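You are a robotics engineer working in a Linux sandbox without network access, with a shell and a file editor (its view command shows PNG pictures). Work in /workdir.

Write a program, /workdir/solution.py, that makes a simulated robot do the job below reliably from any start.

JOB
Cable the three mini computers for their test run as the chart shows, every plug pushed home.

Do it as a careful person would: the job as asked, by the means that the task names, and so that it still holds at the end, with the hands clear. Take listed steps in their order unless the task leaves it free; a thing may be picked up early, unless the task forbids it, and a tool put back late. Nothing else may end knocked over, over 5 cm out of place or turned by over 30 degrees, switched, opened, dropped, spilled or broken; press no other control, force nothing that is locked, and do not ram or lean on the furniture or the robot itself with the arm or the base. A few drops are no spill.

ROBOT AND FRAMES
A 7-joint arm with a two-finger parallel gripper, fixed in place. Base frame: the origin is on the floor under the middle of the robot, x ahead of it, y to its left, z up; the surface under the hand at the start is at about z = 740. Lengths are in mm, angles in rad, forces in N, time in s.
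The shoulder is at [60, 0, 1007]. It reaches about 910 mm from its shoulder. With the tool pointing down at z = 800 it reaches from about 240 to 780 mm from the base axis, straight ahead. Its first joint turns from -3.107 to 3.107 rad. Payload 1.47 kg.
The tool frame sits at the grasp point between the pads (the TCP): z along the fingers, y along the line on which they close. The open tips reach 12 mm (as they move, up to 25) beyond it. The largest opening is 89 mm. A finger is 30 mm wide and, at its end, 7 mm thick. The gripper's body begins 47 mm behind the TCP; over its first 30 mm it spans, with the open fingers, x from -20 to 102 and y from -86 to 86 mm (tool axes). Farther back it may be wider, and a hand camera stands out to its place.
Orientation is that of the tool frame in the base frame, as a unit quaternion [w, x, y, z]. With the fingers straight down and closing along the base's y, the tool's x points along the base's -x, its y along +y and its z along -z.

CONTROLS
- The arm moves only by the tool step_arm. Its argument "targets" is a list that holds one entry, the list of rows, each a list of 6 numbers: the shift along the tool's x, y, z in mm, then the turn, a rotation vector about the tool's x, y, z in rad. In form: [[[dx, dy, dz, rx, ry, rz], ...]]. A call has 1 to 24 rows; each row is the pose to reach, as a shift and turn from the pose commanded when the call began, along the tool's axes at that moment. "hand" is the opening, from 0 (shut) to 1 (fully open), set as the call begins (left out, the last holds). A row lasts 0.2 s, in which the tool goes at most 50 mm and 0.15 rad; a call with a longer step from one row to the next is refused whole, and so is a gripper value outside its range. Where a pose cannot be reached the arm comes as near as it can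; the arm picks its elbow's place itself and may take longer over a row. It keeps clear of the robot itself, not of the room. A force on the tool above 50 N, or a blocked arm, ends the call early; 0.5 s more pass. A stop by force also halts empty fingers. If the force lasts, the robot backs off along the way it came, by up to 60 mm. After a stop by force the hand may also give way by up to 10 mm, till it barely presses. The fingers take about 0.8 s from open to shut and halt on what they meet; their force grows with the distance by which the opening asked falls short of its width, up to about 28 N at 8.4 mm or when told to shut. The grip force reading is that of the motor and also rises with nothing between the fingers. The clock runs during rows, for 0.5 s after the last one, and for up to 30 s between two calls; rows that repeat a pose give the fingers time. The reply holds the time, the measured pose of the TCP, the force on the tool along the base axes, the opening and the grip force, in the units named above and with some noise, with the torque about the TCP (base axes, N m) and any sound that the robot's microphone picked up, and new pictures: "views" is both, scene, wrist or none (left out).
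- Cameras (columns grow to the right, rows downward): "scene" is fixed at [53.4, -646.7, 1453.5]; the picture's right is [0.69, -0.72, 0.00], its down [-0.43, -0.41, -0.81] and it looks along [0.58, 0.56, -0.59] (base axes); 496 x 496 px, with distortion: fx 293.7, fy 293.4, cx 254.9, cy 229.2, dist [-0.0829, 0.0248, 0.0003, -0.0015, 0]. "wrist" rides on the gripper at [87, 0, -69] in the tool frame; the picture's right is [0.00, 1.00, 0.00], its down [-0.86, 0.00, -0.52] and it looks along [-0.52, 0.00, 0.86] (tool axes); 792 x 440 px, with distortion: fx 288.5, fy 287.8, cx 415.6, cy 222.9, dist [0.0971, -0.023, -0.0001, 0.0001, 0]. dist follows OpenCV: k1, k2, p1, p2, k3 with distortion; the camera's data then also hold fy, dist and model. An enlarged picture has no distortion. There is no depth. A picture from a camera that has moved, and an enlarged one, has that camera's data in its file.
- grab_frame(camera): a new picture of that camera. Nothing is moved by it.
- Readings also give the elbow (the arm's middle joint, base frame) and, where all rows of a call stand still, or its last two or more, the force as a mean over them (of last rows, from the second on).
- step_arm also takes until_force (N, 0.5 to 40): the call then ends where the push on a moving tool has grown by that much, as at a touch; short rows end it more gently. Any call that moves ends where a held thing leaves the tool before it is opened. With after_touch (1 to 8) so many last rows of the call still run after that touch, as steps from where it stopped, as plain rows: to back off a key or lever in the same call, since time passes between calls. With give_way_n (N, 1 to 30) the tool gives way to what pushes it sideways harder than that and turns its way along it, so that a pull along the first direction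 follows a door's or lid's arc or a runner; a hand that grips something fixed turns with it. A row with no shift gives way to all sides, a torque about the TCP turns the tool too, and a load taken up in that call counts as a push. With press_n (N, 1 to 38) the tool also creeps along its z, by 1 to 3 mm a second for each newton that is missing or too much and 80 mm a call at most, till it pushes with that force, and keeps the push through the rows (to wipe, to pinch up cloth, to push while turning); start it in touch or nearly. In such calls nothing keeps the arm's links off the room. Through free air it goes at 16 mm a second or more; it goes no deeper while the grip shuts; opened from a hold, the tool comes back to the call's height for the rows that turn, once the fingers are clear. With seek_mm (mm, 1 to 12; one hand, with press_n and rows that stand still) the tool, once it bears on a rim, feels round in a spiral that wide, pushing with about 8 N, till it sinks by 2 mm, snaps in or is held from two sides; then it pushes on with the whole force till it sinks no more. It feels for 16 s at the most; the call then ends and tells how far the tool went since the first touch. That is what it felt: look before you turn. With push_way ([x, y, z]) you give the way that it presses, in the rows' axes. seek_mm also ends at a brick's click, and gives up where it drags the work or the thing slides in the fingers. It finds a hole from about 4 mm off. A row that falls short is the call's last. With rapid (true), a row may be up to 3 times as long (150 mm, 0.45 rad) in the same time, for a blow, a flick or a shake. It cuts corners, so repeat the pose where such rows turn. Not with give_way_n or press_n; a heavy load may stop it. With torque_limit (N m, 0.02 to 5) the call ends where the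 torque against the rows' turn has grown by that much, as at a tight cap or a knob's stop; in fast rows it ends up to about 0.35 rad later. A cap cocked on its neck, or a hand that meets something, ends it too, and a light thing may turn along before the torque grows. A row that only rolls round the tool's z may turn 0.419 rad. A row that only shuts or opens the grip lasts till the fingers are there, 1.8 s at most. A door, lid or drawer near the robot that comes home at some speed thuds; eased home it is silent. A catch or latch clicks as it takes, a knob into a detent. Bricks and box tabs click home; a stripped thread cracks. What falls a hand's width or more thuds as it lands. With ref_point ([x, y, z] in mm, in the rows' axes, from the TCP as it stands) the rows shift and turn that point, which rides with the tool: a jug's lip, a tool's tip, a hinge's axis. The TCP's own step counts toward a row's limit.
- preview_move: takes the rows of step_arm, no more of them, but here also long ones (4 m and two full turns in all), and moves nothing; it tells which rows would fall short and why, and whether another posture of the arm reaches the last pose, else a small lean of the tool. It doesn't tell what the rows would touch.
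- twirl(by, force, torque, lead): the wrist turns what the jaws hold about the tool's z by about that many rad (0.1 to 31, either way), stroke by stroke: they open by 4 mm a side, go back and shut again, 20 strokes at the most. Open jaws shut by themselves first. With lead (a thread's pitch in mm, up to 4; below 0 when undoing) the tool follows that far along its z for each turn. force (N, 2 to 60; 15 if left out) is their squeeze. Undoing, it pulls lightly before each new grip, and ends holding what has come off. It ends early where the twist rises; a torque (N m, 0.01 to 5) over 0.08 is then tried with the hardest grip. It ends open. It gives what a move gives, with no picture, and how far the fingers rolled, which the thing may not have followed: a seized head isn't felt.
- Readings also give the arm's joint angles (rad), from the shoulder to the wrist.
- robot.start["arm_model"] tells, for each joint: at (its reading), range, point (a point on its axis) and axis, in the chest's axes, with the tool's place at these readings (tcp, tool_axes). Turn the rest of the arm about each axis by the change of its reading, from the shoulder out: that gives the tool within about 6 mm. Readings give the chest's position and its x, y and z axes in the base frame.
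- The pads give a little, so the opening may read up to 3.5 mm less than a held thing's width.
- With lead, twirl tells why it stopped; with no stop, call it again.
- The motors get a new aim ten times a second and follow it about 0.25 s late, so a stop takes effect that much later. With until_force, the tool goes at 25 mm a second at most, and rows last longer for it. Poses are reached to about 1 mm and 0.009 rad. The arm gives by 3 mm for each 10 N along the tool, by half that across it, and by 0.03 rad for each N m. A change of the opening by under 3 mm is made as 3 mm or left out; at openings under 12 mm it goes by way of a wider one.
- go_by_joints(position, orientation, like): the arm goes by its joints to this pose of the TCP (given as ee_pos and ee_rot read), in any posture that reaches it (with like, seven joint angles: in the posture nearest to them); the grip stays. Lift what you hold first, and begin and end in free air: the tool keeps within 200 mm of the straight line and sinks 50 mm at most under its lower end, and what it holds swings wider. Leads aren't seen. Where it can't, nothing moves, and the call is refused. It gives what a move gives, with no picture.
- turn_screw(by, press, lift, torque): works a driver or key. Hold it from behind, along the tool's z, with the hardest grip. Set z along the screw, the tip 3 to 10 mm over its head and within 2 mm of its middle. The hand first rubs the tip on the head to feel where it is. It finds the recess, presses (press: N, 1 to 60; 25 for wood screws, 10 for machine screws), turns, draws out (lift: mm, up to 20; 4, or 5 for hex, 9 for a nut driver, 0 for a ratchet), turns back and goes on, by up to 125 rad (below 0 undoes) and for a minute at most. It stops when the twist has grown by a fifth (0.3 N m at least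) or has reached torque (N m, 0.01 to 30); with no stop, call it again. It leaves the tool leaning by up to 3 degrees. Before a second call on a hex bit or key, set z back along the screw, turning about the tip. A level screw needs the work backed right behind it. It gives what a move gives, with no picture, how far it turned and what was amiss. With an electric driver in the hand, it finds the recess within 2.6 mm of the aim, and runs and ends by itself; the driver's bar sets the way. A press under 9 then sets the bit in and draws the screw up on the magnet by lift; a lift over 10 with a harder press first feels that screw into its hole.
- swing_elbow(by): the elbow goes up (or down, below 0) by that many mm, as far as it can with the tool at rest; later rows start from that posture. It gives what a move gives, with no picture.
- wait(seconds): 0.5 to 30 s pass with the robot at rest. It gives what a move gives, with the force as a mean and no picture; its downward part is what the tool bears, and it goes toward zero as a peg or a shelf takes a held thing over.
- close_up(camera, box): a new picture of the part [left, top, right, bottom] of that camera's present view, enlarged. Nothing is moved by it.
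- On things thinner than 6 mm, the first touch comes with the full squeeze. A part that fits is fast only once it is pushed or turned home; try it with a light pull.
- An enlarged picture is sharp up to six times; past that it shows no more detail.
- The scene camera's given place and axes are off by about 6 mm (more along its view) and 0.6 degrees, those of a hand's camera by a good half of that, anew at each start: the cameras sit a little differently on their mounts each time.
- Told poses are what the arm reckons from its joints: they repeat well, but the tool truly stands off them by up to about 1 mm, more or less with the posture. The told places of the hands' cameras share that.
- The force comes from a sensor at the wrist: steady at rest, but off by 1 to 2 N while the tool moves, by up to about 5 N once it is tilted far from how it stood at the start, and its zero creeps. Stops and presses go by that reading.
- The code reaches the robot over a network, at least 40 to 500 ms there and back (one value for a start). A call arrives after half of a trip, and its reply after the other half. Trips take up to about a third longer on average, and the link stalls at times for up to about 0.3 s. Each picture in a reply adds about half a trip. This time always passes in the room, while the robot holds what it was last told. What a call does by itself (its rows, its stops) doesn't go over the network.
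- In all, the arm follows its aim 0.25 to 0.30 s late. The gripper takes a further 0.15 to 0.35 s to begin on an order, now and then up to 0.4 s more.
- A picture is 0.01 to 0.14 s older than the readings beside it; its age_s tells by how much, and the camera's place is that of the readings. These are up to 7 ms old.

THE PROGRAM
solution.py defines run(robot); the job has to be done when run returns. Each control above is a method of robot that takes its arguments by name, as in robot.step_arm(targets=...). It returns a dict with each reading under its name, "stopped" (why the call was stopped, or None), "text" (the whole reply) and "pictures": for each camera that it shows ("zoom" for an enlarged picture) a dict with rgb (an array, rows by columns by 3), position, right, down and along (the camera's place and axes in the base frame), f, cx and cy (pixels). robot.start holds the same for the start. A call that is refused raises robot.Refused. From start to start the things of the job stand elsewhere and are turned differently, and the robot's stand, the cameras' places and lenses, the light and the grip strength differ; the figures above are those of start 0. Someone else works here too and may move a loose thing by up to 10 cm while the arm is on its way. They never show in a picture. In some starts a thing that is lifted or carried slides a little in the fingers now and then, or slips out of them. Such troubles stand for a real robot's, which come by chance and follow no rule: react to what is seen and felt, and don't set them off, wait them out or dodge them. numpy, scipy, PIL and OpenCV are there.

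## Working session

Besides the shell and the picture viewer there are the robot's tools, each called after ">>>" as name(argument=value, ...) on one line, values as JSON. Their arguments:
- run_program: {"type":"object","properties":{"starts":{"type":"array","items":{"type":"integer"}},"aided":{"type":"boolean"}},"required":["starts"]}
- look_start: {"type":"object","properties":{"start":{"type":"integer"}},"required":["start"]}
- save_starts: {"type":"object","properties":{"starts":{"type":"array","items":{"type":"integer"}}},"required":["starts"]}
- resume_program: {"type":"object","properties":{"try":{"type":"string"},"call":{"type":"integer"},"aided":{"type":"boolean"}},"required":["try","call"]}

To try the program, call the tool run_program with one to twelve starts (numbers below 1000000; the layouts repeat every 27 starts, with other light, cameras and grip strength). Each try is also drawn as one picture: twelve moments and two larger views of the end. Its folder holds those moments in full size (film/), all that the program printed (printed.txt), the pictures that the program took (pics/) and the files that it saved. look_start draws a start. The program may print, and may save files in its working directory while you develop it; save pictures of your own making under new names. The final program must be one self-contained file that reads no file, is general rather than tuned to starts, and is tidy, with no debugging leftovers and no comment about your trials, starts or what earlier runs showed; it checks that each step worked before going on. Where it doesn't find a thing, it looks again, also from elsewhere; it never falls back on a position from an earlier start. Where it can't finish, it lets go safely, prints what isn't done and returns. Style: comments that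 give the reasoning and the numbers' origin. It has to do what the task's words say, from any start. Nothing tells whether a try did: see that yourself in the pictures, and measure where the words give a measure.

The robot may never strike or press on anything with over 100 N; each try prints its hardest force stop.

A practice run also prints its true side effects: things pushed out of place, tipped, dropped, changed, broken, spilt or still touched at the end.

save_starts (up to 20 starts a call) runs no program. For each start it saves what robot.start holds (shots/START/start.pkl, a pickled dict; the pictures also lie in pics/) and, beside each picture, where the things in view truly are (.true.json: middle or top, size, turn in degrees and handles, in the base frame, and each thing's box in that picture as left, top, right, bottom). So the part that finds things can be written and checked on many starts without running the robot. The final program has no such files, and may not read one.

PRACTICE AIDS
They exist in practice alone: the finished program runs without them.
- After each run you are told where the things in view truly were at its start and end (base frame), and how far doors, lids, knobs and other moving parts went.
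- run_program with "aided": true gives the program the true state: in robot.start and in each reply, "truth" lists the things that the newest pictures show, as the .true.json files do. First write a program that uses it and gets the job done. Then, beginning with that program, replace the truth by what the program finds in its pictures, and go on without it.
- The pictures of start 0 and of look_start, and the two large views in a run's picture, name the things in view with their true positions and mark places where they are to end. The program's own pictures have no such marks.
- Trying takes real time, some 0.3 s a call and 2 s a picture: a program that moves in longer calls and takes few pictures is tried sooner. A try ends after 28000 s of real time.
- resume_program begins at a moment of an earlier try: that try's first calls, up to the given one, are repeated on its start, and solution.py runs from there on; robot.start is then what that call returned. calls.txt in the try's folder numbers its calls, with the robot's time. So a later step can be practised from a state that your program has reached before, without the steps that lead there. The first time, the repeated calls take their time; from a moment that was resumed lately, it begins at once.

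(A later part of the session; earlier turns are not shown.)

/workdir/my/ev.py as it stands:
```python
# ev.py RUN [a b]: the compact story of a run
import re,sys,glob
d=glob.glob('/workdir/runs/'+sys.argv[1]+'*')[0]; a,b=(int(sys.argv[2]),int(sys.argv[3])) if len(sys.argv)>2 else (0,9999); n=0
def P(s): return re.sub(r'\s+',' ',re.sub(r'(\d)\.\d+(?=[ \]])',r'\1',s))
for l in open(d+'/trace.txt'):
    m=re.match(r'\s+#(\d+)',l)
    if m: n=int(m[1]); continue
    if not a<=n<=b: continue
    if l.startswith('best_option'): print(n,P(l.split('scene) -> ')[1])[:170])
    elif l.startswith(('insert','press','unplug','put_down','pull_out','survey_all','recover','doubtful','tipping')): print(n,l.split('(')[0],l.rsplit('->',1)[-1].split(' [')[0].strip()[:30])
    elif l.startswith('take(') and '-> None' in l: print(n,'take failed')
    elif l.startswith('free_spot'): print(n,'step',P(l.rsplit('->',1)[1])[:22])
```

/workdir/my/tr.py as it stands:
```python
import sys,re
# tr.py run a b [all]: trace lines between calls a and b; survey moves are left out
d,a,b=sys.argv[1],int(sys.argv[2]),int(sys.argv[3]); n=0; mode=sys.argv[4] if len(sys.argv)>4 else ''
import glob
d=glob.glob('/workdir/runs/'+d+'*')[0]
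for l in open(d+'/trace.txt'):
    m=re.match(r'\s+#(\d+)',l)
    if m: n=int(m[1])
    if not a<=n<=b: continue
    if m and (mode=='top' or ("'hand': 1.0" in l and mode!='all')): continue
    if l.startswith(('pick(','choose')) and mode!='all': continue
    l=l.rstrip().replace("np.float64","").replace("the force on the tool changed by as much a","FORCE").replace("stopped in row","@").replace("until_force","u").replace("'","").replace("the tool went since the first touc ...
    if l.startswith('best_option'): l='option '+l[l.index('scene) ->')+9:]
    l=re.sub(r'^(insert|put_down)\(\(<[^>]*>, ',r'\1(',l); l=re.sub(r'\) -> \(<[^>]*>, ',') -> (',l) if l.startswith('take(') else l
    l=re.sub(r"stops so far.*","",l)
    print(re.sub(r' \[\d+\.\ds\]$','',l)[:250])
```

>>> run_program(starts=[92,96,71,72,73,74,75,76])

```text
start 92: the program ran to its end; ended at 3327 s after 1368 calls; force stops 1, the hardest at 61 N; side effects: none; picture: runs/027_start92/film.png
truly, at the start (base frame, mm): yellow video lead middle [389.0, 256.0, 743.0]; yellow video plug middle [516.0, 229.0, 746.0], turned -111.0 degrees; yellow video plug middle [500.0, 190.0, 746.0], turned -111.0 degrees; red network lead middle [464.0, 153.0, 743.0]; red network plug middle [584.0, 169.0, 746.0], turned -92.0 degrees; red network plug middle [582.0, 127.0, 746.0], turned -92.0 degrees; green network lead middle [407.0, 40.0, 743.0]; green network plug middle [528.0, 35.0, 746.0], turned -103.0 degrees; green network plug middle [519.0, -6.0, 746.0], turned -103.0 degrees; blue network lead middle [412.0, -105.0, 743.0]; blue network plug middle [532.0, -99.0, 746.0], turned -97.0 degrees; blue network plug middle [527.0, -140.0, 746.0], turned -97.0 degrees; black power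 lead middle [490.0, -157.0, 743.0]; black power plug middle [609.0, -152.0, 746.0], turned -125.0 degrees; black power plug middle [585.0, -186.0, 746.0], turned -125.0 degrees; black power lead middle [444.0, -230.0, 745.0]
truly, at the end (base frame, mm): yellow video lead middle [590.0, 92.0, 778.0]; yellow video plug middle [665.0, 275.0, 788.0], turned -89.0 degrees; yellow video plug middle [665.0, -91.0, 788.0], turned -92.0 degrees; red network lead middle [554.0, 135.0, 764.0]; red network plug middle [667.0, 198.0, 788.0], turned -90.0 degrees; red network plug middle [667.0, 71.0, 788.0], turned -90.0 degrees; green network lead middle [563.0, 54.0, 765.0]; green network plug middle [667.0, 162.0, 788.0], turned -90.0 degrees; green network plug middle [667.0, -55.0, 788.0], turned -91.0 degrees; blue network lead middle [585.0, -28.0, 776.0]; blue network plug middle [667.0, 126.0, 788.0], turned -89.0 degrees; blue network plug middle [667.0, -182.0, 788.0], turned -91.0 degrees; black power lead middle [592.0, -218.0, 766.0]; black power plug middle [661.0, -73.0, 746.0], turned -68.0 degrees; black power plug middle [665.0, -349.0, 788.0], turned -93.0 degrees; black power lead middle [582.0, -163.0, 780.0]
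Not done: GREEN 12V to HUB B
calls 1368 clock 3327.4 survey_all@98 survey_all@170 survey_all@315 press_again@375 survey_all@432 flip@450 put_down@498 pull_out@498 flip@523 pick-fail@523 flip@556 press_again@590 survey_all@605 survey_all@667 survey_all@709 pull_out@759 survey_all@792 pull_out@805 recover@805 survey_all@820 pull_out@862 survey_all@895 pull_out@931 survey_all@964 survey_all@990 pull_out@996 pick-fail@1015 survey_all@1051 pull_out@1061 recover@1061 survey_all@1100 survey_all@1115 survey_all@1148 pull_out@1191 survey_all@1224 pull_out@1242 recover@1242 pull_out@1275 survey_all@1291 pull_out@1324 survey_all@1357 END snaps=13@1357 black:A5,C184,C728

start 96: the program ran to its end; ended at 1210 s after 536 calls; force stops 0; side effects: none; picture: runs/027_start96/film.png
truly, at the start (base frame, mm): yellow video lead middle [417.0, 254.0, 743.0]; yellow video plug middle [542.0, 286.0, 746.0], turned -85.0 degrees; yellow video plug middle [546.0, 244.0, 746.0], turned -85.0 degrees; red network lead middle [388.0, 112.0, 745.0]; red network plug middle [491.0, 177.0, 747.0], turned -69.0 degrees; red network plug middle [506.0, 136.0, 747.0], turned -66.0 degrees; green network lead middle [506.0, 138.0, 743.0]; green network plug middle [628.0, 137.0, 746.0], turned -99.0 degrees; green network plug middle [618.0, 96.0, 746.0], turned -104.0 degrees; blue network lead middle [485.0, 71.0, 743.0]; blue network plug middle [596.0, 30.0, 746.0], turned -122.0 degrees; blue network plug middle [579.0, -9.0, 746.0], turned -121.0 degrees; black power lead middle [511.0, -163.0, 743.0]; black power plug middle [624.0, -126.0, 746.0], turned -82.0 degrees; black power plug middle [630.0, -168.0, 746.0], turned -82.0 degrees; black power lead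 middle [482.0, -252.0, 743.0]
truly, at the end (base frame, mm): yellow video lead middle [591.0, 141.0, 778.0]; yellow video plug middle [665.0, 325.0, 788.0], turned -89.0 degrees; yellow video plug middle [665.0, -42.0, 788.0], turned -91.0 degrees; red network lead middle [554.0, 181.0, 764.0]; red network plug middle [667.0, 248.0, 788.0], turned -90.0 degrees; red network plug middle [667.0, 121.0, 788.0], turned -90.0 degrees; green network lead middle [564.0, 105.0, 764.0]; green network plug middle [667.0, 212.0, 788.0], turned -89.0 degrees; green network plug middle [667.0, -5.0, 788.0], turned -91.0 degrees; blue network lead middle [597.0, 24.0, 767.0]; blue network plug middle [667.0, 176.0, 788.0], turned -89.0 degrees; blue network plug middle [667.0, -133.0, 788.0], turned -89.0 degrees; black power lead middle [586.0, -106.0, 777.0]; black power plug middle [665.0, 49.0, 788.0], turned -89.0 degrees; black power plug middle [665.0, -263.0, 788.0], turned -91.0 degrees; black power lead middle [566.0, -186.0, 764.0]
calls 536 clock 1210.0 survey_all@103 survey_all@180 survey_all@390 pull_out@485 END snaps=14@525 black:A7,B5,A26

start 71: the program ran to its end; ended at 1396 s after 601 calls; force stops 0; side effects: none; picture: runs/027_start71/film.png
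truly, at the start (base frame, mm): yellow video lead middle [427.0, 338.0, 743.0]; yellow video plug middle [555.0, 346.0, 746.0], turned -96.0 degrees; yellow video plug middle [551.0, 305.0, 746.0], turned -96.0 degrees; red network lead middle [416.0, 221.0, 743.0]; red network plug middle [533.0, 193.0, 746.0], turned -114.0 degrees; red network plug middle [516.0, 154.0, 746.0], turned -114.0 degrees; green network lead middle [518.0, 52.0, 743.0]; green network plug middle [634.0, 84.0, 746.0], turned -85.0 degrees; green network plug middle [638.0, 43.0, 746.0], turned -85.0 degrees; blue network lead middle [514.0, -28.0, 743.0]; blue network plug middle [629.0, 7.0, 746.0], turned -83.0 degrees; blue network plug middle [634.0, -35.0, 746.0], turned -83.0 degrees; black power lead middle [521.0, -158.0, 743.0]; black power plug middle [631.0, -111.0, 746.0], turned -77.0 degrees; black power plug middle [641.0, -152.0, 746.0], turned -77.0 degrees; black power lead middle [477.0, -299.0, 744.0]
truly, at the end (base frame, mm): yellow video lead middle [590.0, 141.0, 780.0]; yellow video plug middle [665.0, 325.0, 788.0], turned -89.0 degrees; yellow video plug middle [665.0, -41.0, 788.0], turned -91.0 degrees; red network lead middle [554.0, 181.0, 764.0]; red network plug middle [667.0, 248.0, 788.0], turned -89.0 degrees; red network plug middle [667.0, 121.0, 788.0], turned -90.0 degrees; green network lead middle [577.0, 101.0, 767.0]; green network plug middle [667.0, 212.0, 788.0], turned -89.0 degrees; green network plug middle [667.0, -6.0, 788.0], turned -90.0 degrees; blue network lead middle [585.0, 28.0, 777.0]; blue network plug middle [667.0, 176.0, 788.0], turned -89.0 degrees; blue network plug middle [667.0, -132.0, 788.0], turned -91.0 degrees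; black power lead middle [563.0, -187.0, 768.0]; black power plug middle [665.0, -78.0, 787.0], turned -89.0 degrees; black power plug middle [665.0, -299.0, 788.0], turned -92.0 degrees; black power lead middle [584.0, -111.0, 776.0]
calls 601 clock 1395.6 survey_all@96 survey_all@163 insert-fail@178 put_down@181 take-fail@248 pick-fail@248 take-fail@264 pick-fail@264 pull_out@283 pull_out@333 survey_all@499 flip@517 pull_out@550 END snaps=14@590 black:A5,B5,C5

start 72: the program ran to its end; ended at 1331 s after 556 calls; force stops 0; side effects: none; picture: runs/027_start72/film.png
truly, at the start (base frame, mm): yellow video lead middle [409.0, 187.0, 743.0]; yellow video plug middle [538.0, 190.0, 746.0], turned -98.0 degrees; yellow video plug middle [532.0, 148.0, 746.0], turned -98.0 degrees; red network lead middle [388.0, 23.0, 744.0]; red network plug middle [497.0, 74.0, 746.0], turned -75.0 degrees; red network plug middle [509.0, 34.0, 747.0], turned -77.0 degrees; green network lead middle [504.0, -12.0, 743.0]; green network plug middle [625.0, -8.0, 746.0], turned -98.0 degrees; green network plug middle [619.0, -50.0, 746.0], turned -98.0 degrees; blue network lead middle [463.0, -181.0, 743.0]; blue network plug middle [555.0, -103.0, 746.0], turned -60.0 degrees; blue network plug middle [577.0, -140.0, 746.0], turned -60.0 degrees; black power lead middle [507.0, -292.0, 743.0]; black power plug middle [620.0, -251.0, 746.0], turned -80.0 degrees; black power plug middle [627.0, -293.0, 746.0], turned -80.0 degrees; black power lead middle [422.0, -350.0, 743.0]
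truly, at the end (base frame, mm): yellow video lead middle [590.0, 42.0, 778.0]; yellow video plug middle [665.0, 225.0, 788.0], turned -89.0 degrees; yellow video plug middle [665.0, -142.0, 788.0], turned -91.0 degrees; red network lead middle [554.0, 85.0, 765.0]; red network plug middle [667.0, 148.0, 788.0], turned -90.0 degrees; red network plug middle [667.0, 21.0, 788.0], turned -91.0 degrees; green network lead middle [564.0, 3.0, 765.0]; green network plug middle [667.0, 112.0, 788.0], turned -90.0 degrees; green network plug middle [667.0, -105.0, 788.0], turned -91.0 degrees; blue network lead middle [586.0, -78.0, 774.0]; blue network plug middle [667.0, 76.0, 788.0], turned -89.0 degrees; blue network plug middle [667.0, -232.0, 788.0], turned -91.0 degrees; black power lead middle [585.0, -207.0, 778.0]; black power plug middle [665.0, -51.0, 788.0], turned -89.0 degrees; black power plug middle [665.0, -363.0, 788.0], turned -91.0 degrees; black power lead middle [565.0, -288.0, 767.0]
calls 556 clock 1330.8 survey_all@102 survey_all@173 survey_all@247 survey_all@384 survey_all@455 pull_out@504 END snaps=14@545 black:A5,B5,C5

start 73: the program ran to its end; ended at 1488 s after 675 calls; force stops 0; side effects: none; picture: runs/027_start73/film.png
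truly, at the start (base frame, mm): yellow video lead middle [423.0, 172.0, 743.0]; yellow video plug middle [512.0, 265.0, 746.0], turned -53.0 degrees; yellow video plug middle [537.0, 231.0, 746.0], turned -53.0 degrees; red network lead middle [357.0, 107.0, 745.0]; red network plug middle [447.0, 186.0, 746.0], turned -56.0 degrees; red network plug middle [464.0, 161.0, 747.0], turned -56.0 degrees; green network lead middle [414.0, 71.0, 744.0]; green network plug middle [534.0, 99.0, 746.0], turned -85.0 degrees; green network plug middle [533.0, 57.0, 746.0], turned -85.0 degrees; blue network lead middle [376.0, -12.0, 743.0]; blue network plug middle [491.0, -43.0, 746.0], turned -115.0 degrees; blue network plug middle [476.0, -82.0, 746.0], turned -116.0 degrees; black power lead middle [323.0, -157.0, 743.0]; black power plug middle [441.0, -136.0, 746.0], turned -90.0 degrees; black power plug middle [441.0, -178.0, 746.0], turned -90.0 degrees; black power lead middle [335.0, -320.0, 743.0]
truly, at the end (base frame, mm): yellow video lead middle [491.0, 91.0, 776.0]; yellow video plug middle [565.0, 275.0, 788.0], turned -89.0 degrees; yellow video plug middle [565.0, -92.0, 788.0], turned -91.0 degrees; red network lead middle [454.0, 132.0, 767.0]; red network plug middle [567.0, 198.0, 788.0], turned -90.0 degrees; red network plug middle [567.0, 71.0, 788.0], turned -90.0 degrees; green network lead middle [480.0, 55.0, 767.0]; green network plug middle [566.0, 162.0, 788.0], turned -89.0 degrees; green network plug middle [567.0, -55.0, 788.0], turned -91.0 degrees; blue network lead middle [488.0, -28.0, 770.0]; blue network plug middle [567.0, 126.0, 788.0], turned -89.0 degrees; blue network plug middle [567.0, -182.0, 788.0], turned -91.0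 degrees; black power lead middle [488.0, -157.0, 772.0]; black power plug middle [565.0, -313.0, 788.0], turned -91.0 degrees; black power lead middle [466.0, -238.0, 764.0]; black power plug middle [565.0, -128.0, 788.0], turned -89.0 degrees
calls 675 clock 1488.0 survey_all@103 insert-fail@157 put_down@163 take-fail@183 pick-fail@183 take-fail@203 pull_out@203 take-fail@220 pick-fail@220 survey_all@235 take-fail@253 pick-fail@253 pull_out@272 pull_out@384 pull_out@563 pull_out@579 pull_out@628 END snaps=14@667 black:A7,B6,C5

start 74: the program ran to its end; ended at 1177 s after 545 calls; force stops 0; side effects: none; picture: runs/027_start74/film.png
truly, at the start (base frame, mm): yellow video lead middle [395.0, 267.0, 743.0]; yellow video plug middle [523.0, 263.0, 746.0], turned -101.0 degrees; yellow video plug middle [515.0, 222.0, 746.0], turned -101.0 degrees; red network lead middle [367.0, 186.0, 743.0]; red network plug middle [475.0, 132.0, 746.0], turned -126.0 degrees; red network plug middle [450.0, 98.0, 746.0], turned -126.0 degrees; green network lead middle [322.0, 2.0, 743.0]; green network plug middle [438.0, 37.0, 746.0], turned -83.0 degrees; green network plug middle [443.0, -4.0, 746.0], turned -83.0 degrees; blue network lead middle [436.0, -57.0, 743.0]; blue network plug middle [512.0, 39.0, 746.0], turned -57.0 degrees; blue network plug middle [535.0, 4.0, 746.0], turned -57.0 degrees; black power lead middle [409.0, -191.0, 743.0]; black power plug middle [519.0, -144.0, 746.0], turned -77.0 degrees; black power plug middle [528.0, -185.0, 746.0], turned -77.0 degrees; black power lead middle [406.0, -262.0, 743.0]
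truly, at the end (base frame, mm): yellow video lead middle [490.0, 91.0, 781.0]; yellow video plug middle [565.0, 275.0, 788.0], turned -89.0 degrees; yellow video plug middle [565.0, -92.0, 788.0], turned -90.0 degrees; red network lead middle [454.0, 134.0, 765.0]; red network plug middle [567.0, 198.0, 788.0], turned -90.0 degrees; red network plug middle [567.0, 71.0, 788.0], turned -90.0 degrees; green network lead middle [463.0, 53.0, 769.0]; green network plug middle [567.0, 162.0, 788.0], turned -90.0 degrees; green network plug middle [567.0, -56.0, 788.0], turned -91.0 degrees; blue network lead middle [487.0, -31.0, 773.0]; blue network plug middle [567.0, 126.0, 788.0], turned -89.0 degrees; blue network plug middle [567.0, -182.0, 788.0], turned -92.0 degrees; black power lead middle [494.0, -163.0, 772.0]; black power plug middle [565.0, -1.0, 788.0], turned -91.0 degrees; black power plug middle [565.0, -313.0, 788.0], turned -92.0 degrees; black power lead middle [455.0, -328.0, 764.0]
calls 545 clock 1176.5 survey_all@97 survey_all@161 survey_all@295 pull_out@311 pull_out@330 pull_out@496 END snaps=14@534 black:A8,B5,C5

start 75: the program ran to its end; ended at 1813 s after 742 calls; force stops 0; side effects: none; picture: runs/027_start75/film.png
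truly, at the start (base frame, mm): yellow video lead middle [436.0, 107.0, 743.0]; yellow video plug middle [537.0, 190.0, 746.0], turned -64.0 degrees; yellow video plug middle [556.0, 150.0, 747.0], turned -59.0 degrees; red network lead middle [468.0, 110.0, 746.0]; red network plug middle [587.0, 89.0, 746.0], turned -109.0 degrees; red network plug middle [572.0, 50.0, 747.0], turned -110.0 degrees; green network lead middle [415.0, -65.0, 745.0]; green network plug middle [498.0, 24.0, 746.0], turned -55.0 degrees; green network plug middle [522.0, -10.0, 747.0], turned -51.0 degrees; blue network lead middle [414.0, -115.0, 745.0]; blue network plug middle [533.0, -137.0, 746.0], turned -107.0 degrees; blue network plug middle [516.0, -178.0, 747.0], turned -112.0 degrees; black power lead middle [441.0, -204.0, 743.0]; black power plug middle [557.0, -232.0, 746.0], turned -114.0 degrees; black power plug middle [540.0, -271.0, 746.0], turned -114.0 degrees; black power lead middle [361.0, -309.0, 743.0]
truly, at the end (base frame, mm): yellow video lead middle [542.0, 40.0, 777.0]; yellow video plug middle [615.0, 225.0, 788.0], turned -88.0 degrees; yellow video plug middle [615.0, -142.0, 788.0], turned -90.0 degrees; red network lead middle [508.0, 93.0, 766.0]; red network plug middle [617.0, 148.0, 788.0], turned -90.0 degrees; red network plug middle [617.0, 21.0, 788.0], turned -88.0 degrees; green network lead middle [523.0, -20.0, 769.0]; green network plug middle [617.0, 112.0, 788.0], turned -88.0 degrees; green network plug middle [617.0, -106.0, 788.0], turned -90.0 degrees; blue network lead middle [542.0, -66.0, 772.0]; blue network plug middle [617.0, 76.0, 788.0], turned -89.0 degrees; blue network plug middle [617.0, -232.0, 788.0], turned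 -92.0 degrees; black power lead middle [536.0, -206.0, 776.0]; black power plug middle [615.0, -51.0, 788.0], turned -89.0 degrees; black power plug middle [615.0, -363.0, 788.0], turned -92.0 degrees; black power lead middle [521.0, -283.0, 765.0]
calls 742 clock 1812.4 survey_all@106 survey_all@180 flip@198 survey_all@249 survey_all@285 pull_out@330 pull_out@351 survey_all@369 insert-fail@387 put_down@393 pull_out@441 press_again@526 survey_all@599 survey_all@667 END snaps=14@731 black:A5,B7,C4

start 76: the program ran to its end; ended at 1274 s after 531 calls; force stops 4, the hardest at 62 N; side effects: none; picture: runs/027_start76/film.png
truly, at the start (base frame, mm): yellow video lead middle [415.0, 322.0, 743.0]; yellow video plug middle [544.0, 317.0, 746.0], turned -102.0 degrees; yellow video plug middle [535.0, 277.0, 746.0], turned -101.0 degrees; red network lead middle [437.0, 192.0, 743.0]; red network plug middle [542.0, 253.0, 746.0], turned -75.0 degrees; red network plug middle [563.0, 183.0, 747.0], turned -80.0 degrees; green network lead middle [506.0, 152.0, 744.0]; green network plug middle [622.0, 116.0, 746.0], turned -121.0 degrees; green network plug middle [602.0, 78.0, 746.0], turned -115.0 degrees; blue network lead middle [424.0, 26.0, 743.0]; blue network plug middle [542.0, -2.0, 746.0], turned -113.0 degrees; blue network plug middle [525.0, -40.0, 746.0], turned -113.0 degrees; black power lead middle [479.0, -194.0, 743.0]; black power plug middle [576.0, -125.0, 746.0], turned -65.0 degrees; black power plug middle [594.0, -163.0, 746.0], turned -65.0 degrees; black power lead middle [520.0, -313.0, 743.0]
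truly, at the end (base frame, mm): yellow video lead middle [590.0, 141.0, 779.0]; yellow video plug middle [665.0, 325.0, 788.0], turned -89.0 degrees; yellow video plug middle [665.0, -42.0, 787.0], turned -90.0 degrees; red network lead middle [558.0, 165.0, 764.0]; red network plug middle [667.0, 248.0, 788.0], turned -88.0 degrees; red network plug middle [667.0, 121.0, 788.0], turned -89.0 degrees; green network lead middle [572.0, 113.0, 810.0]; green network plug middle [666.0, 211.0, 788.0], turned -88.0 degrees; green network plug middle [666.0, -6.0, 788.0], turned -88.0 degrees; blue network lead middle [586.0, 22.0, 773.0]; blue network plug middle [667.0, 176.0, 788.0], turned -89.0 degrees; blue network plug middle [667.0, -132.0, 788.0], turned -91.0 degrees; black power lead middle [586.0, -106.0, 778.0]; black power plug middle [665.0, 49.0, 788.0], turned -89.0 degrees; black power plug middle [665.0, -263.0, 788.0], turned -91.0 degrees; black power lead middle [559.0, -249.0, 765.0]
calls 531 clock 1273.5 survey_all@97 pull_out@141 survey_all@183 survey_all@321 survey_all@384 pull_out@481 END snaps=14@520 black:A8,B4,C6
```

```bash
cd /workdir/my && python ev.py 027_start92 300 900 | head -90; sed -n 259,400p src/g_job.py
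```

```text
315 survey_all scene
324 (2.86, <black [ 553 -254. 745] y-0 p-0 r0 s0 >, HUB A, 1, <grasp c2 b6 (2, 6) t0 e[ -0. -12.]>) [0.1s] 
352 insert True
375 press_again None
393 (2.77, <black [ 641 -212 745] y16 p0 r0 s0 >, RED 12V, 1, <grasp c1 b6 (5, 5) t0 e[ -0. -24.]>) [0.1s] 
414 insert True
432 survey_all scene
441 (2.69, <black [ 567. -361 745] y-77 p-0 r-0 s0 >, HUB C, 0, <grasp c0 b6 (5, 5) t0 FLIP e[0. 0.]>) [0.0s] 
460 insert True
484 (9.07, <black [ 617 -434 745] y-76 p-0 r0 s0 >, BLUE 12V, 0, <grasp c6 b18 (2, 6) t0 shallowFLIP e[-24. 0.]>) [0.0s] 
484 step  [-66. 45 0. ] [0.0s] 
498 put_down None
498 pull_out True
519 (4.37, <black [ 560 -426. 745] y-97 p-0 r-0 s0 >, BLUE 12V, 0, <grasp c1 b6 (5, 5) t0 FLIP e[ 17. -17.]>) [0.0s] 
544 (4.37, <black [ 560 -426 745] y-96 p-0 r0 s0 >, BLUE 12V, 0, <grasp c1 b6 (5, 5) t0 FLIP e[ 17. -17.]>) [0.0s] 
570 insert True
590 press_again None
605 survey_all scene
614 (3.14, <black [ 585 -186 745] y-35 p0 r-0 s0 >, HUB B, 1, <grasp c2 b6 (2.5, 2.5) t0 e[ 17. -17.]>) [0.3s] 
631 insert True
667 survey_all scene
709 survey_all scene
720 doubtful set doubtful set()
744 (33.37, <black [664 -62 745] y39 p0 r0 s0 >, GREEN 12V, 1, <grasp c33 b6 (5, 5) t0 e[-35. -35.]>) [0.3s] 
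744 step  [-119 -9 0. ] [0.0s] 
759 pull_out True
792 survey_all scene
792 step  [-83 -86 0. ] [0.0s] 
805 pull_out True
805 recover None
820 survey_all scene
844 (32.54, <black [664 -62 745] y39 p0 r0 s0 >, GREEN 12V, 1, <grasp c32 b6 (5, 5) t0 e[-35. -35.]>) [0.3s] 
844 step  [-119 -8 0. ] [0.0s] 
862 pull_out True
895 survey_all scene
        best = np.inf, waiting[0] if waiting else (None, None)
        for picks in itertools.product(*fitting):
            jobs = [(link, self.leads[k]) for link, k in zip(links, picks) if k is not None]
            if not jobs or len(set(picks) - {None}) < len(jobs):
                continue
            cover = np.array([[self.covering(link, lead) for _, lead in jobs] for link, _ in jobs])
            orders = np.array(list(itertools.permutations(range(len(jobs)))))
            # A lead that has been worked on keeps its turn, but gives it up from the third fruitless step on.
            tries = np.array([len(self.tried[link]) for link, _ in jobs])
            costs = ((tries - 2.5) / 2 * (tries > 0))[orders[:, 0]]
            for i, j in itertools.combinations(range(len(jobs)), 2):
                costs += cover[orders[:, i], orders[:, j]]
            # Like leads go to the nearest links.
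            travel = sum(abs(plug.centre[1] - self.rail.socket(name)[1]) ** 2 / 200 ** 2
                         for link, lead in jobs for plug, name in zip(lead.ends, link[1:]))
            cost = costs.min() + travel + 100 * (len(links) - len(jobs))
            if cost < best[0]:
                best = cost, jobs[orders[costs.argmin(), 0]]
        return best[1]

    def fixed(self):
        """Points on what the hand must not touch: the rail and the seated plugs."""
        box = lattice(np.linspace(-1.8, 1, 8), (-1, 0, 1), (-1, 1)).reshape(-1, 3)
        return np.concatenate([self.rail.shell()] + [plug.centre + box * plug.half for plug in self.plugged.values()])

    def tilts(self, things, side):
        """The tilts at which the arm reaches all of these things, and can push on those in sockets."""
        def reaches(thing, tilt):
            tcp, tool = Grasp(6.5, (5, 5), tilt, flipped=not side).pose(thing, self.rail.bench)
            aim = tcp + thing.axes[:, 0] * 16 * bool(thing.socket)      # 40 N take an aim that much deeper
            return self.arm.posture(aim, tool, side) is not None

        # Flipped, it takes 0.3 rad to keep the camera 25 mm clear of the monitor's screen.
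        return [tilt for tilt in TILTS[0 if side else 3:] if all(reaches(thing, tilt) for thing in things)]

    def best_option(self, link, lead, scene):
        """Which end to take, with the wrist at which side, and how."""
        todo = [name for name in link[1:] if name not in self.plugged]
        options = []
        for plug, name in zip([plug for plug in lead.ends if not plug.socket], todo):
            home = self.home(name, link.colour)
            cost = distance(plug, home) / 200 + 3 * plug.on_side
            if len(todo) == 2:
                # Once this end is in, the cord's spring turns the other outward, which fixes the wrist's side.
                other, side = (link.right, -1) if name == link.left else (link.left, 1)
                cost += 2 * (not self.tilts([self.home(other, link.colour)], side))
            for side in (self.arm.side, -self.arm.side, 0):
                tilts = self.tilts([plug, home], side)
                if tilts:
                    grasp = plan_grasp(plug, scene, self.fixed(), BACKS, GAPS, tilts[::2], not side)
                    # From 30 degrees of roll on, the fingers would turn a video plug on its side.
                    grasp.cost += EASY * (plug.kind is VIDEO and abs(plug.roll) > 0.4)
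                    options.append(Option(cost + grasp.cost + 1.5 * (not side), plug, name, side, grasp))
                    break
        return min(options, key=lambda option: option.cost + 10 * (option.grasp.cost > EASY), default=None)

    def free_spot(self, lead, plug, scene, steps):
        """The one of these steps that brings the plug to the most open piece of bench."""
        points = scene.obstacles[0]
        # Its own half of the cord goes with it; crossing the other half would twist the lead.
        half = lead.path[::1 if plug is lead.ends[0] else -1][:len(lead.path) // 2 + 1]
        own = cKDTree(np.r_[half, plug.centre + np.outer(np.arange(-24, 15, 4), plug.axes[:, 0])])
        points = points[own.query(points)[0] > plug.half[1] + 4][::3]
        spots = plug.centre + steps
        room = np.linalg.norm(points[:, :2] - spots[:, None, :2], axis=-1)
        cost = np.clip((48 - room) / 20, 0, 1).sum(1) / 15 + np.linalg.norm(steps, axis=1) / 100
        depth = self.rail.face(spots[:, 1]) - spots[:, 0]
        cost += np.maximum(75 - depth, 0) + np.maximum(depth - 260, 0) / 5
        cost += np.maximum(np.hypot(*spots[:, :2].T) - 720, 0) + 50 * (scene.at(spots) == UNKNOWN)
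        for end in lead.ends:
            if end.socket:      # the cord has to reach, and its spring takes the plug some 50 mm back to the rail
                cost += np.maximum(np.linalg.norm(spots - end.tail, axis=1) - CORD_LENGTH[end.colour] + 40, 0)
                cost += np.maximum(75 + 50 - depth, 0) / 10
        return steps[cost.argmin()]

    # ------------------------------------------------------------ handling

    def holds(self, thing):
        """Is it between the fingers in any way: on its side, by its boot or across its corners?"""
        return 0.55 < self.arm.opening / (2 * thing.half[1]) < 1.35

    def holds_squarely(self, plug):
        # The round nose of a power plug does not mind how it is rolled.
        return -1.6 < self.arm.opening - plug.kind.width < (4.2 if plug.kind is POWER else 1.6)

    def withdraw(self, opening):
        """Let go and rise clear."""
        arm, clear = self.arm, self.rail.bench + TIP + HOVER
        arm.grip(max(opening, arm.opening + 5))
        rest = arm.force
        for _ in range(3):
            if clear < arm.tcp[2] + 1 or arm.move(np.r_[arm.tcp[0] - 6, arm.tcp[1], clear], guard=TOUCH):
                break
            # A cord hangs on a finger; it drops once it is slack.
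            slack = 30 * unit(arm.force - rest) * (1, 1, 0)
            slack[0] = min(slack[0], max(self.rail.face(arm.tcp[1]) - 70 - arm.tcp[0], 0))
            arm.move(arm.tcp + slack, guard=TOUCH, opening=min(arm.opening + 6, FULLY_OPEN))
        arm.move(np.r_[arm.tcp[:2], clear + 30], opening=FULLY_OPEN)

    def hover(self, thing, grasp):
        tcp, tool = grasp.pose(thing, self.rail.bench)
        return self.arm.look(tcp + grasp.entry - HOVER * tool[:, 2] / -tool[2, 2], tool).label(self.rail)

    def close_on(self, thing, grasp):
        """From hovering over it, go down and shut the fingers.  False if something was in the way."""
        arm = self.arm
        tcp, tool = grasp.pose(thing, self.rail.bench)
        over = tcp - tool[:, 2] * (15 if grasp.entry.any() else 16)     # the tips just above a plug
        arm.grip(grasp.opening(thing))
        if not arm.move(over + grasp.entry, tool, guard=TOUCH):
            return False
        if not arm.settle(over, tool, TOUCH, min(0.6 * min(grasp.gaps), 1.3)):
            return False
        arm.move(tcp, tool, stride=2, guard=4)      # the bench is hard: only 10 mm a second meet it gently
        # Resting on a cord the tips still have the upper half of a plug between them.
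        if not arm.is_at(tcp, tool, 2.5 if grasp.shallow else 5.5):
            return False
        arm.grip(0)
        return True

    def take(self, thing, grasp):
        """Grasp it and bring it back under where the fingers came down."""
        arm = self.arm
        if self.close_on(thing, grasp) and self.holds(thing):
            centre = (thing.centre - arm.tcp) @ arm.tool * (1, 0, 1)
            held = Held(thing, centre, np.arcsin(arm.tool[:, 2] @ heading(thing.yaw)) - thing.pitch, grasp.flipped)
            # Low, it passes under arched cords; if a finger meets a lying one, higher.
            exit_at = (arm.tcp + grasp.entry)[:2]
            for rise in (6, 11) if grasp.entry.any() else ():
                arm.move(arm.tcp + (0, 0, rise), guard=TOUCH)
                if arm.move(np.r_[exit_at, arm.tcp[2]], guard=TOUCH):
                    break
            return held
        self.missed.append(thing.centre)
        self.withdraw(grasp.opening(thing))
        return None

    def pick(self, option, scene, wary):
        """Lift the plug, if a last look shows it still there."""
        arm, plug = self.arm, option.plug
        arm.take_side(option.side)
        view = self.hover(plug, option.grasp)
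```

```bash
cd /workdir/my && cat tops.py | head -30; ls ../runs/027_start92 | head -60 | tr '\n' ' '; python tops.py 027_start92 605 667 744 792
```

```text
# tops.py RUN n n n ... : top views side by side (3 per row)
import cv2,numpy as np,sys,glob
d=glob.glob('/workdir/runs/'+sys.argv[1]+'*')[0]
ims=[cv2.imread(f'{d}/top_{int(n):03d}.png') for n in sys.argv[2:]]
ims=[cv2.resize(i,(600,int(600*i.shape[0]/i.shape[1])),interpolation=cv2.INTER_AREA) for i in ims]
h=max(i.shape[0] for i in ims); ims=[np.pad(i,((0,h-i.shape[0]),(0,0),(0,0))) for i in ims]
while len(ims)%3: ims.append(ims[0]*0)
cv2.imwrite('w.png',np.vstack([np.hstack(ims[k:k+3]) for k in range(0,len(ims),3)]))
calls.txt film film.png final.png log.pkl pics printed.txt solution.py top_029.png top_038.png top_063.png top_098.png top_1002.png top_1008.png top_1014.png top_1024.png top_1030.png top_1036.png top_104.png top_1051.png top_1067.png top_1076.png top_1082.png top_1100.png top_1115.png top_1121.png top_1127.png top_1133.png top_1148.png top_1165.png top_1171.png top_1177.png top_1197.png top_1203.png top_1209.png top_1224.png top_1248.png top_1254.png top_1260.png top_1291.png top_1297.png top_1303.png top_1309.png top_132.png top_1330.png top_1336.png top_1342.png top_1357.png top_170.png top_179.png top_210.png top_249.png top_276.png top_315.png top_324.png top_381.png top_387.png top_393.png top_432.png top_441.png 
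```

```bash
cd /workdir/my && ls ../runs/027_start92 | grep top_ | sed 's/top_//;s/.png//' | sort -n | tr '\n' ' '; python tops.py 027_start92 315 432 605 614 667 744
```

```text
029 038 063 098 104 132 170 179 210 249 276 315 324 381 387 393 432 441 472 478 484 507 513 519 532 538 544 605 614 640 646 652 667 673 682 691 709 726 735 744 765 771 777 792 820 826 835 844 868 874 880 895 901 907 913 937 943 949 964 990 996 1002 1008 1014 1024 1030 1036 1051 1067 1076 1082 1100 1115 1121 1127 1133 1148 1165 1171 1177 1197 1203 1209 1224 1248 1254 1260 1291 1297 1303 1309 1330 1336 1342 1357 
```

View /workdir/my/w.png

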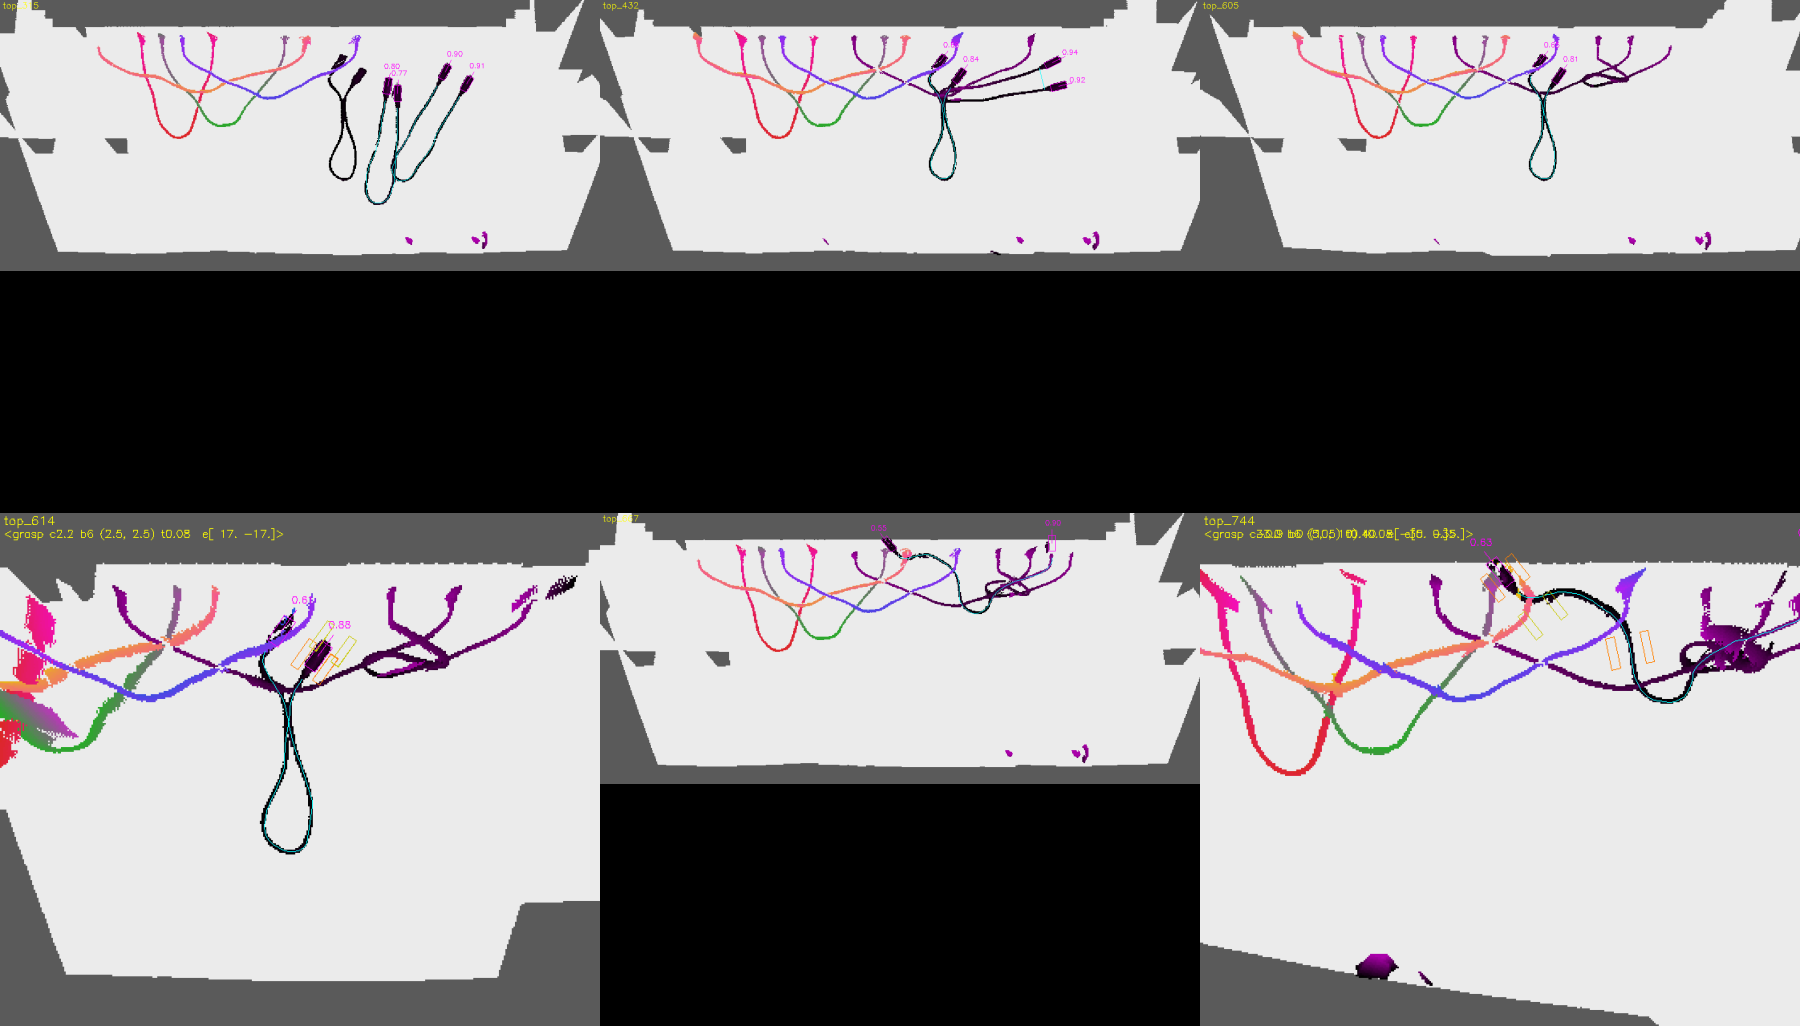

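```bash
cd /workdir/my && python tr.py 027_start92 744 760 all | cut -c1-200; python tr.py 027_start92 792 806 all | cut -c1-200; python ev.py 027_start92 890 1400 | grep -v survey_all | head -60; python tops.py 027_start92 777 792 913 990 1014 1177
```

```text
#744 1767s {hand: 1.0} [583.9, -238.2, 880.3] F [-1.0, -0.2, -0.3] op 88.7 j 2.098 -2.695
take_stock(12 views, (6), -61.76) -> (scene, (Lead(<black [664.4 -62.3 745.4] y39 p0 r0 s0.63 > <black [ 666.3 -349.5  786.4] y0 p0 r0 s0.90 HUB B> n79)))
option  (33.37, <black [664.4 -62.3 745.4] y39 p0 r0 s0.63 >, GREEN 12V, 1, <grasp c33.0 b6 (5, 5) t0.40  e[-35. -35.]>)
free_spot(Lead(<black [664.4 -62.3 745.4] y39 p0 r0 s0.63 > <black [ 666.3 -349.5  786.4] y0 p0 r0 s0.90 HUB B> n79), <black [664.4 -62.3 745.4] y39 p0 r0 s0.63 >, scene, array) -> [-119.7   -9.1    0
#745 1771s {} [583.9, -237.2, 900.6] F [-1.4, -0.1, -1.1] op 88.7 j 2.1 -2.698
#746 1772s {hand: 1.0} [379.9, -150.9, 1000.1] F [-1.2, 0.1, -0.8] op 88.7 j 0.86 -2.665
#747 1780s go_b {} [379.9, -80.3, 999.7] F [-0.8, 0.1, -0.3] op 88.7 j -0.15 2.932
#748 1782s {hand: 1.0} [583.5, -185.5, 846.1] F [-1.0, 0.1, -0.5] op 88.7 j -0.211 2.489
#749 1784s {hand: (0.28)} [583.4, -185.5, 846.3] F [-1.2, 0.3, -0.5] op 25.2 j -0.211 2.489
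#750 1788s {u: 5.0} [587.4, -183.7, 781.7] F [-1.1, 0.1, -0.6] op 25.2 j -0.215 2.463
#751 1790s {u: 4} [590.1, -183.6, 766.1] F [-1.3, 0.0, -0.2] op 25.2 j -0.216 2.457
#752 1792s {hand: 0.0} [589.7, -183.4, 766.1] F [-1.0, 0.2, -0.2] op 3.7 j -0.215 2.457
take(<black [ 591.4 -183.4  741.7] y12 p0 r0 s0.00 >, <grasp c-0.9 b0 (10, 10) t0.08  e[0. 0.]>) -> ([ 0.4 -0.  25.1], 0.08, False)
#753 1793s {u: 5.0} [589.4, -183.4, 774.0] F [-0.9, 0.2, -0.7] op 3.7 j -0.211 2.461
#754 1796s {u: 5.0} [553.6, -185.4, 775.2] F [1.8, 1.8, 0.2] op 3.7 j -0.222 2.417  @ 2: FORCE
#755 1797s {hand: 0.18} [553.5, -187.4, 775.5] F [2.4, -0.1, 0.2] op 15.6 j -0.225 2.412
#756 1800s {u: 5.0} [551.2, -187.0, 817.2] F [4.2, -0.5, -2.5] op 15.6 j -0.204 2.433  @ 2: FORCE
#757 1802s {u: 5.0, hand: 0.24} [565.8, -190.2, 817.2] F [-1.1, 0.4, -0.2] op 21.8 j -0.199 2.445
#758 1804s {u: 5.0} [558.8, -189.9, 843.4] F [-0.8, 0.2, -0.1] op 21.8 j -0.19 2.457
#759 1805s {hand: 1.0} [557.7, -189.7, 874.0] F [-1.2, 0.2, -0.3] op 88.7 j -0.183 2.47
pull_out(Lead(<black [628.3 -64.3 745.4] y39 p0 r0 s0.63 > <black [ 666.3 -349.5  786.4] y0 p0 r0 s0.90 HUB B> n79), <black [628.3 -64.3 745.4] y39 p0 r0 s0.63 >, scene) -> True
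choose() -> (GREEN 12V-HUB B, Lead(<black [628.3 -64.3 745.4] y39 p0 r0 s0.63 > <black [ 666.3 -349.5  786.4] y0 p0 r0 s0.90 HUB B> n79))
#760 1807s {hand: 1.0} [636.6, -118.1, 877.9] F [-1.4, 0.0, -0.2] op 88.7 j -0.049 2.883
#792 1888s {hand: 1.0} [408.8, -71.6, 878.7] F [-1.1, 0.2, -0.2] op 88.7 j -0.19 -3.051
take_stock(12 views, (2, 3, 4, 5, 6)) -> (scene, (Lead(<black [664.6 -62.6 745.4] y38 p0 r-0 s0.58 > <black [ 666.3 -349.5  786.4] y0 p0 r0 s0.90 HUB B> n2)))
survey_all() -> scene
free_spot(Lead(<black [ 666.3 -349.5  786.4] y0 p0 r0 s0.90 HUB B> <black [659.2   8.3 786.4] y29 p0 r0 s0.00 > n84), <black [659.2   8.3 786.4] y29 p0 r0 s0.00 >, scene, array) -> [-83.4 -86.3   0. ]
#793 1892s {} [408.1, -71.4, 899.8] F [-1.2, -0.2, -0.1] op 88.7 j -0.188 -3.047
#794 1894s {hand: 1.0} [380.2, -71.1, 1000.4] F [-1.4, -0.3, 0.2] op 88.7 j -0.187 -3.047
#795 1901s go_b {} [379.8, -80.3, 999.8] F [-0.7, 0.2, -0.5] op 88.7 j -0.154 2.929
#796 1904s {hand: 1.0} [598.4, -34.1, 870.8] F [-0.5, 0.3, -0.5] op 88.7 j -0.031 1.979
#797 1906s {hand: (0.28)} [598.3, -34.1, 870.9] F [-0.5, 0.4, -0.4] op 24.1 j -0.031 1.979
#798 1909s {u: 5.0} [614.7, -18.9, 806.2] F [-0.5, 0.1, -0.6] op 24.1 j -0.028 1.92
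#799 1912s {u: 4} [618.1, -15.6, 790.0] F [-0.3, 0.0, -0.5] op 24.1 j -0.03 1.904
#800 1913s {hand: 0.0} [618.2, -16.0, 790.9] F [0.9, -0.3, -0.5] op 3.1 j -0.028 1.906
take(<black [623.6 -11.7 770.4] y40 p0 r0 s0.00 >, <grasp c0.0 b0 (10, 10) t0.32  e[0. 0.]>) -> ([-0.1  0.  22.3], 0.32, False)
#801 1914s {u: 5.0} [618.2, -15.5, 796.2] F [2.3, 0.8, -4.7] op 3.1 j -0.021 1.923
#802 1916s {u: 5.0} [618.1, -15.7, 796.6] F [2.6, 1.0, -4.7] op 3.1 j -0.023 1.915  @ 1: FORCE
#803 1918s {hand: 0.18} [618.6, -15.5, 796.6] F [-0.3, 0.0, -0.5] op 16.0 j -0.023 1.915
#804 1921s {u: 5.0} [611.4, -16.9, 845.8] F [-0.5, 0.2, -0.6] op 16.0 j 0.003 1.983
#805 1922s {hand: 1.0} [610.6, -17.7, 874.4] F [-0.3, 0.4, -0.3] op 88.4 j 0.012 2.023
pull_out(Lead(<black [ 666.3 -349.5  786.4] y0 p0 r0 s0.90 HUB B> <black [659.1   8.6 786.4] y29 p0 r0 s0.00 > n84), <black [659.1   8.6 786.4] y29 p0 r0 s0.00 >, scene) -> True
recover(GREEN 12V-HUB B, scene) -> None
#806 1926s {hand: 1.0} [594.2, -396.7, 889.7] F [-0.8, -0.3, -0.4] op 88.4 j -0.401 2.4
913 (27.09, <black [663 -67 745] y34 p0 r0 s0 >, GREEN 12V, 1, <grasp c26 b6 (5, 5) t0 e[-35. -35.]>) [0.3s] 
913 step  [-120. 1 0. ] [0.0s] 
931 pull_out True
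975 doubtful set doubtful set()
996 (42.64, <black [662 -65 745] y-148 p-0 r-0 s0 >, GREEN 12V, -1, <grasp c42 b6 (5, 5) t0 e[ 0. 36.]>) [0.3s] 
996 pull_out False
1014 (3.74, <black [291 49 748. ] y-94 p-0 r-10 s0 >, GREEN 12V, -1, <grasp c1 b6 (5, 5) t0 e[25. 25.]>) [0.0s] 
1051 step  [-85 -84 0. ] [0.0s] 
1061 pull_out True
1061 recover None
1159 doubtful set doubtful set()
1177 (31.52, <black [662 -65. 745] y31 p0 r0 s0 >, GREEN 12V, 1, <grasp c31 b18 (5, 5) t0 shallow e[ -0. -50.]>) [0.3s] 
1177 step  [-119 7 0. ] [0.0s] 
1191 pull_out True
1224 step  [-88 -81 0. ] [0.0s] 
1242 pull_out True
1242 recover None
1260 (29.64, <black [662 -64. 745] y28 p0 r0 s0 >, GREEN 12V, 1, <grasp c29 b21 (5, 5) t0 e[ -0. -50.]>) [0.3s] 
1260 step  [-117 -22 0. ] [0.0s]
1275 pull_out True
1309 (25.47, <black [662 -70 745] y27 p0 r0 s0 >, GREEN 12V, 1, <grasp c25 b6 (5, 5) t0 e[-35. -35.]>) [0.4s] 
1309 step  [-118 -20 0. ] [0.0s]
1324 pull_out True
```

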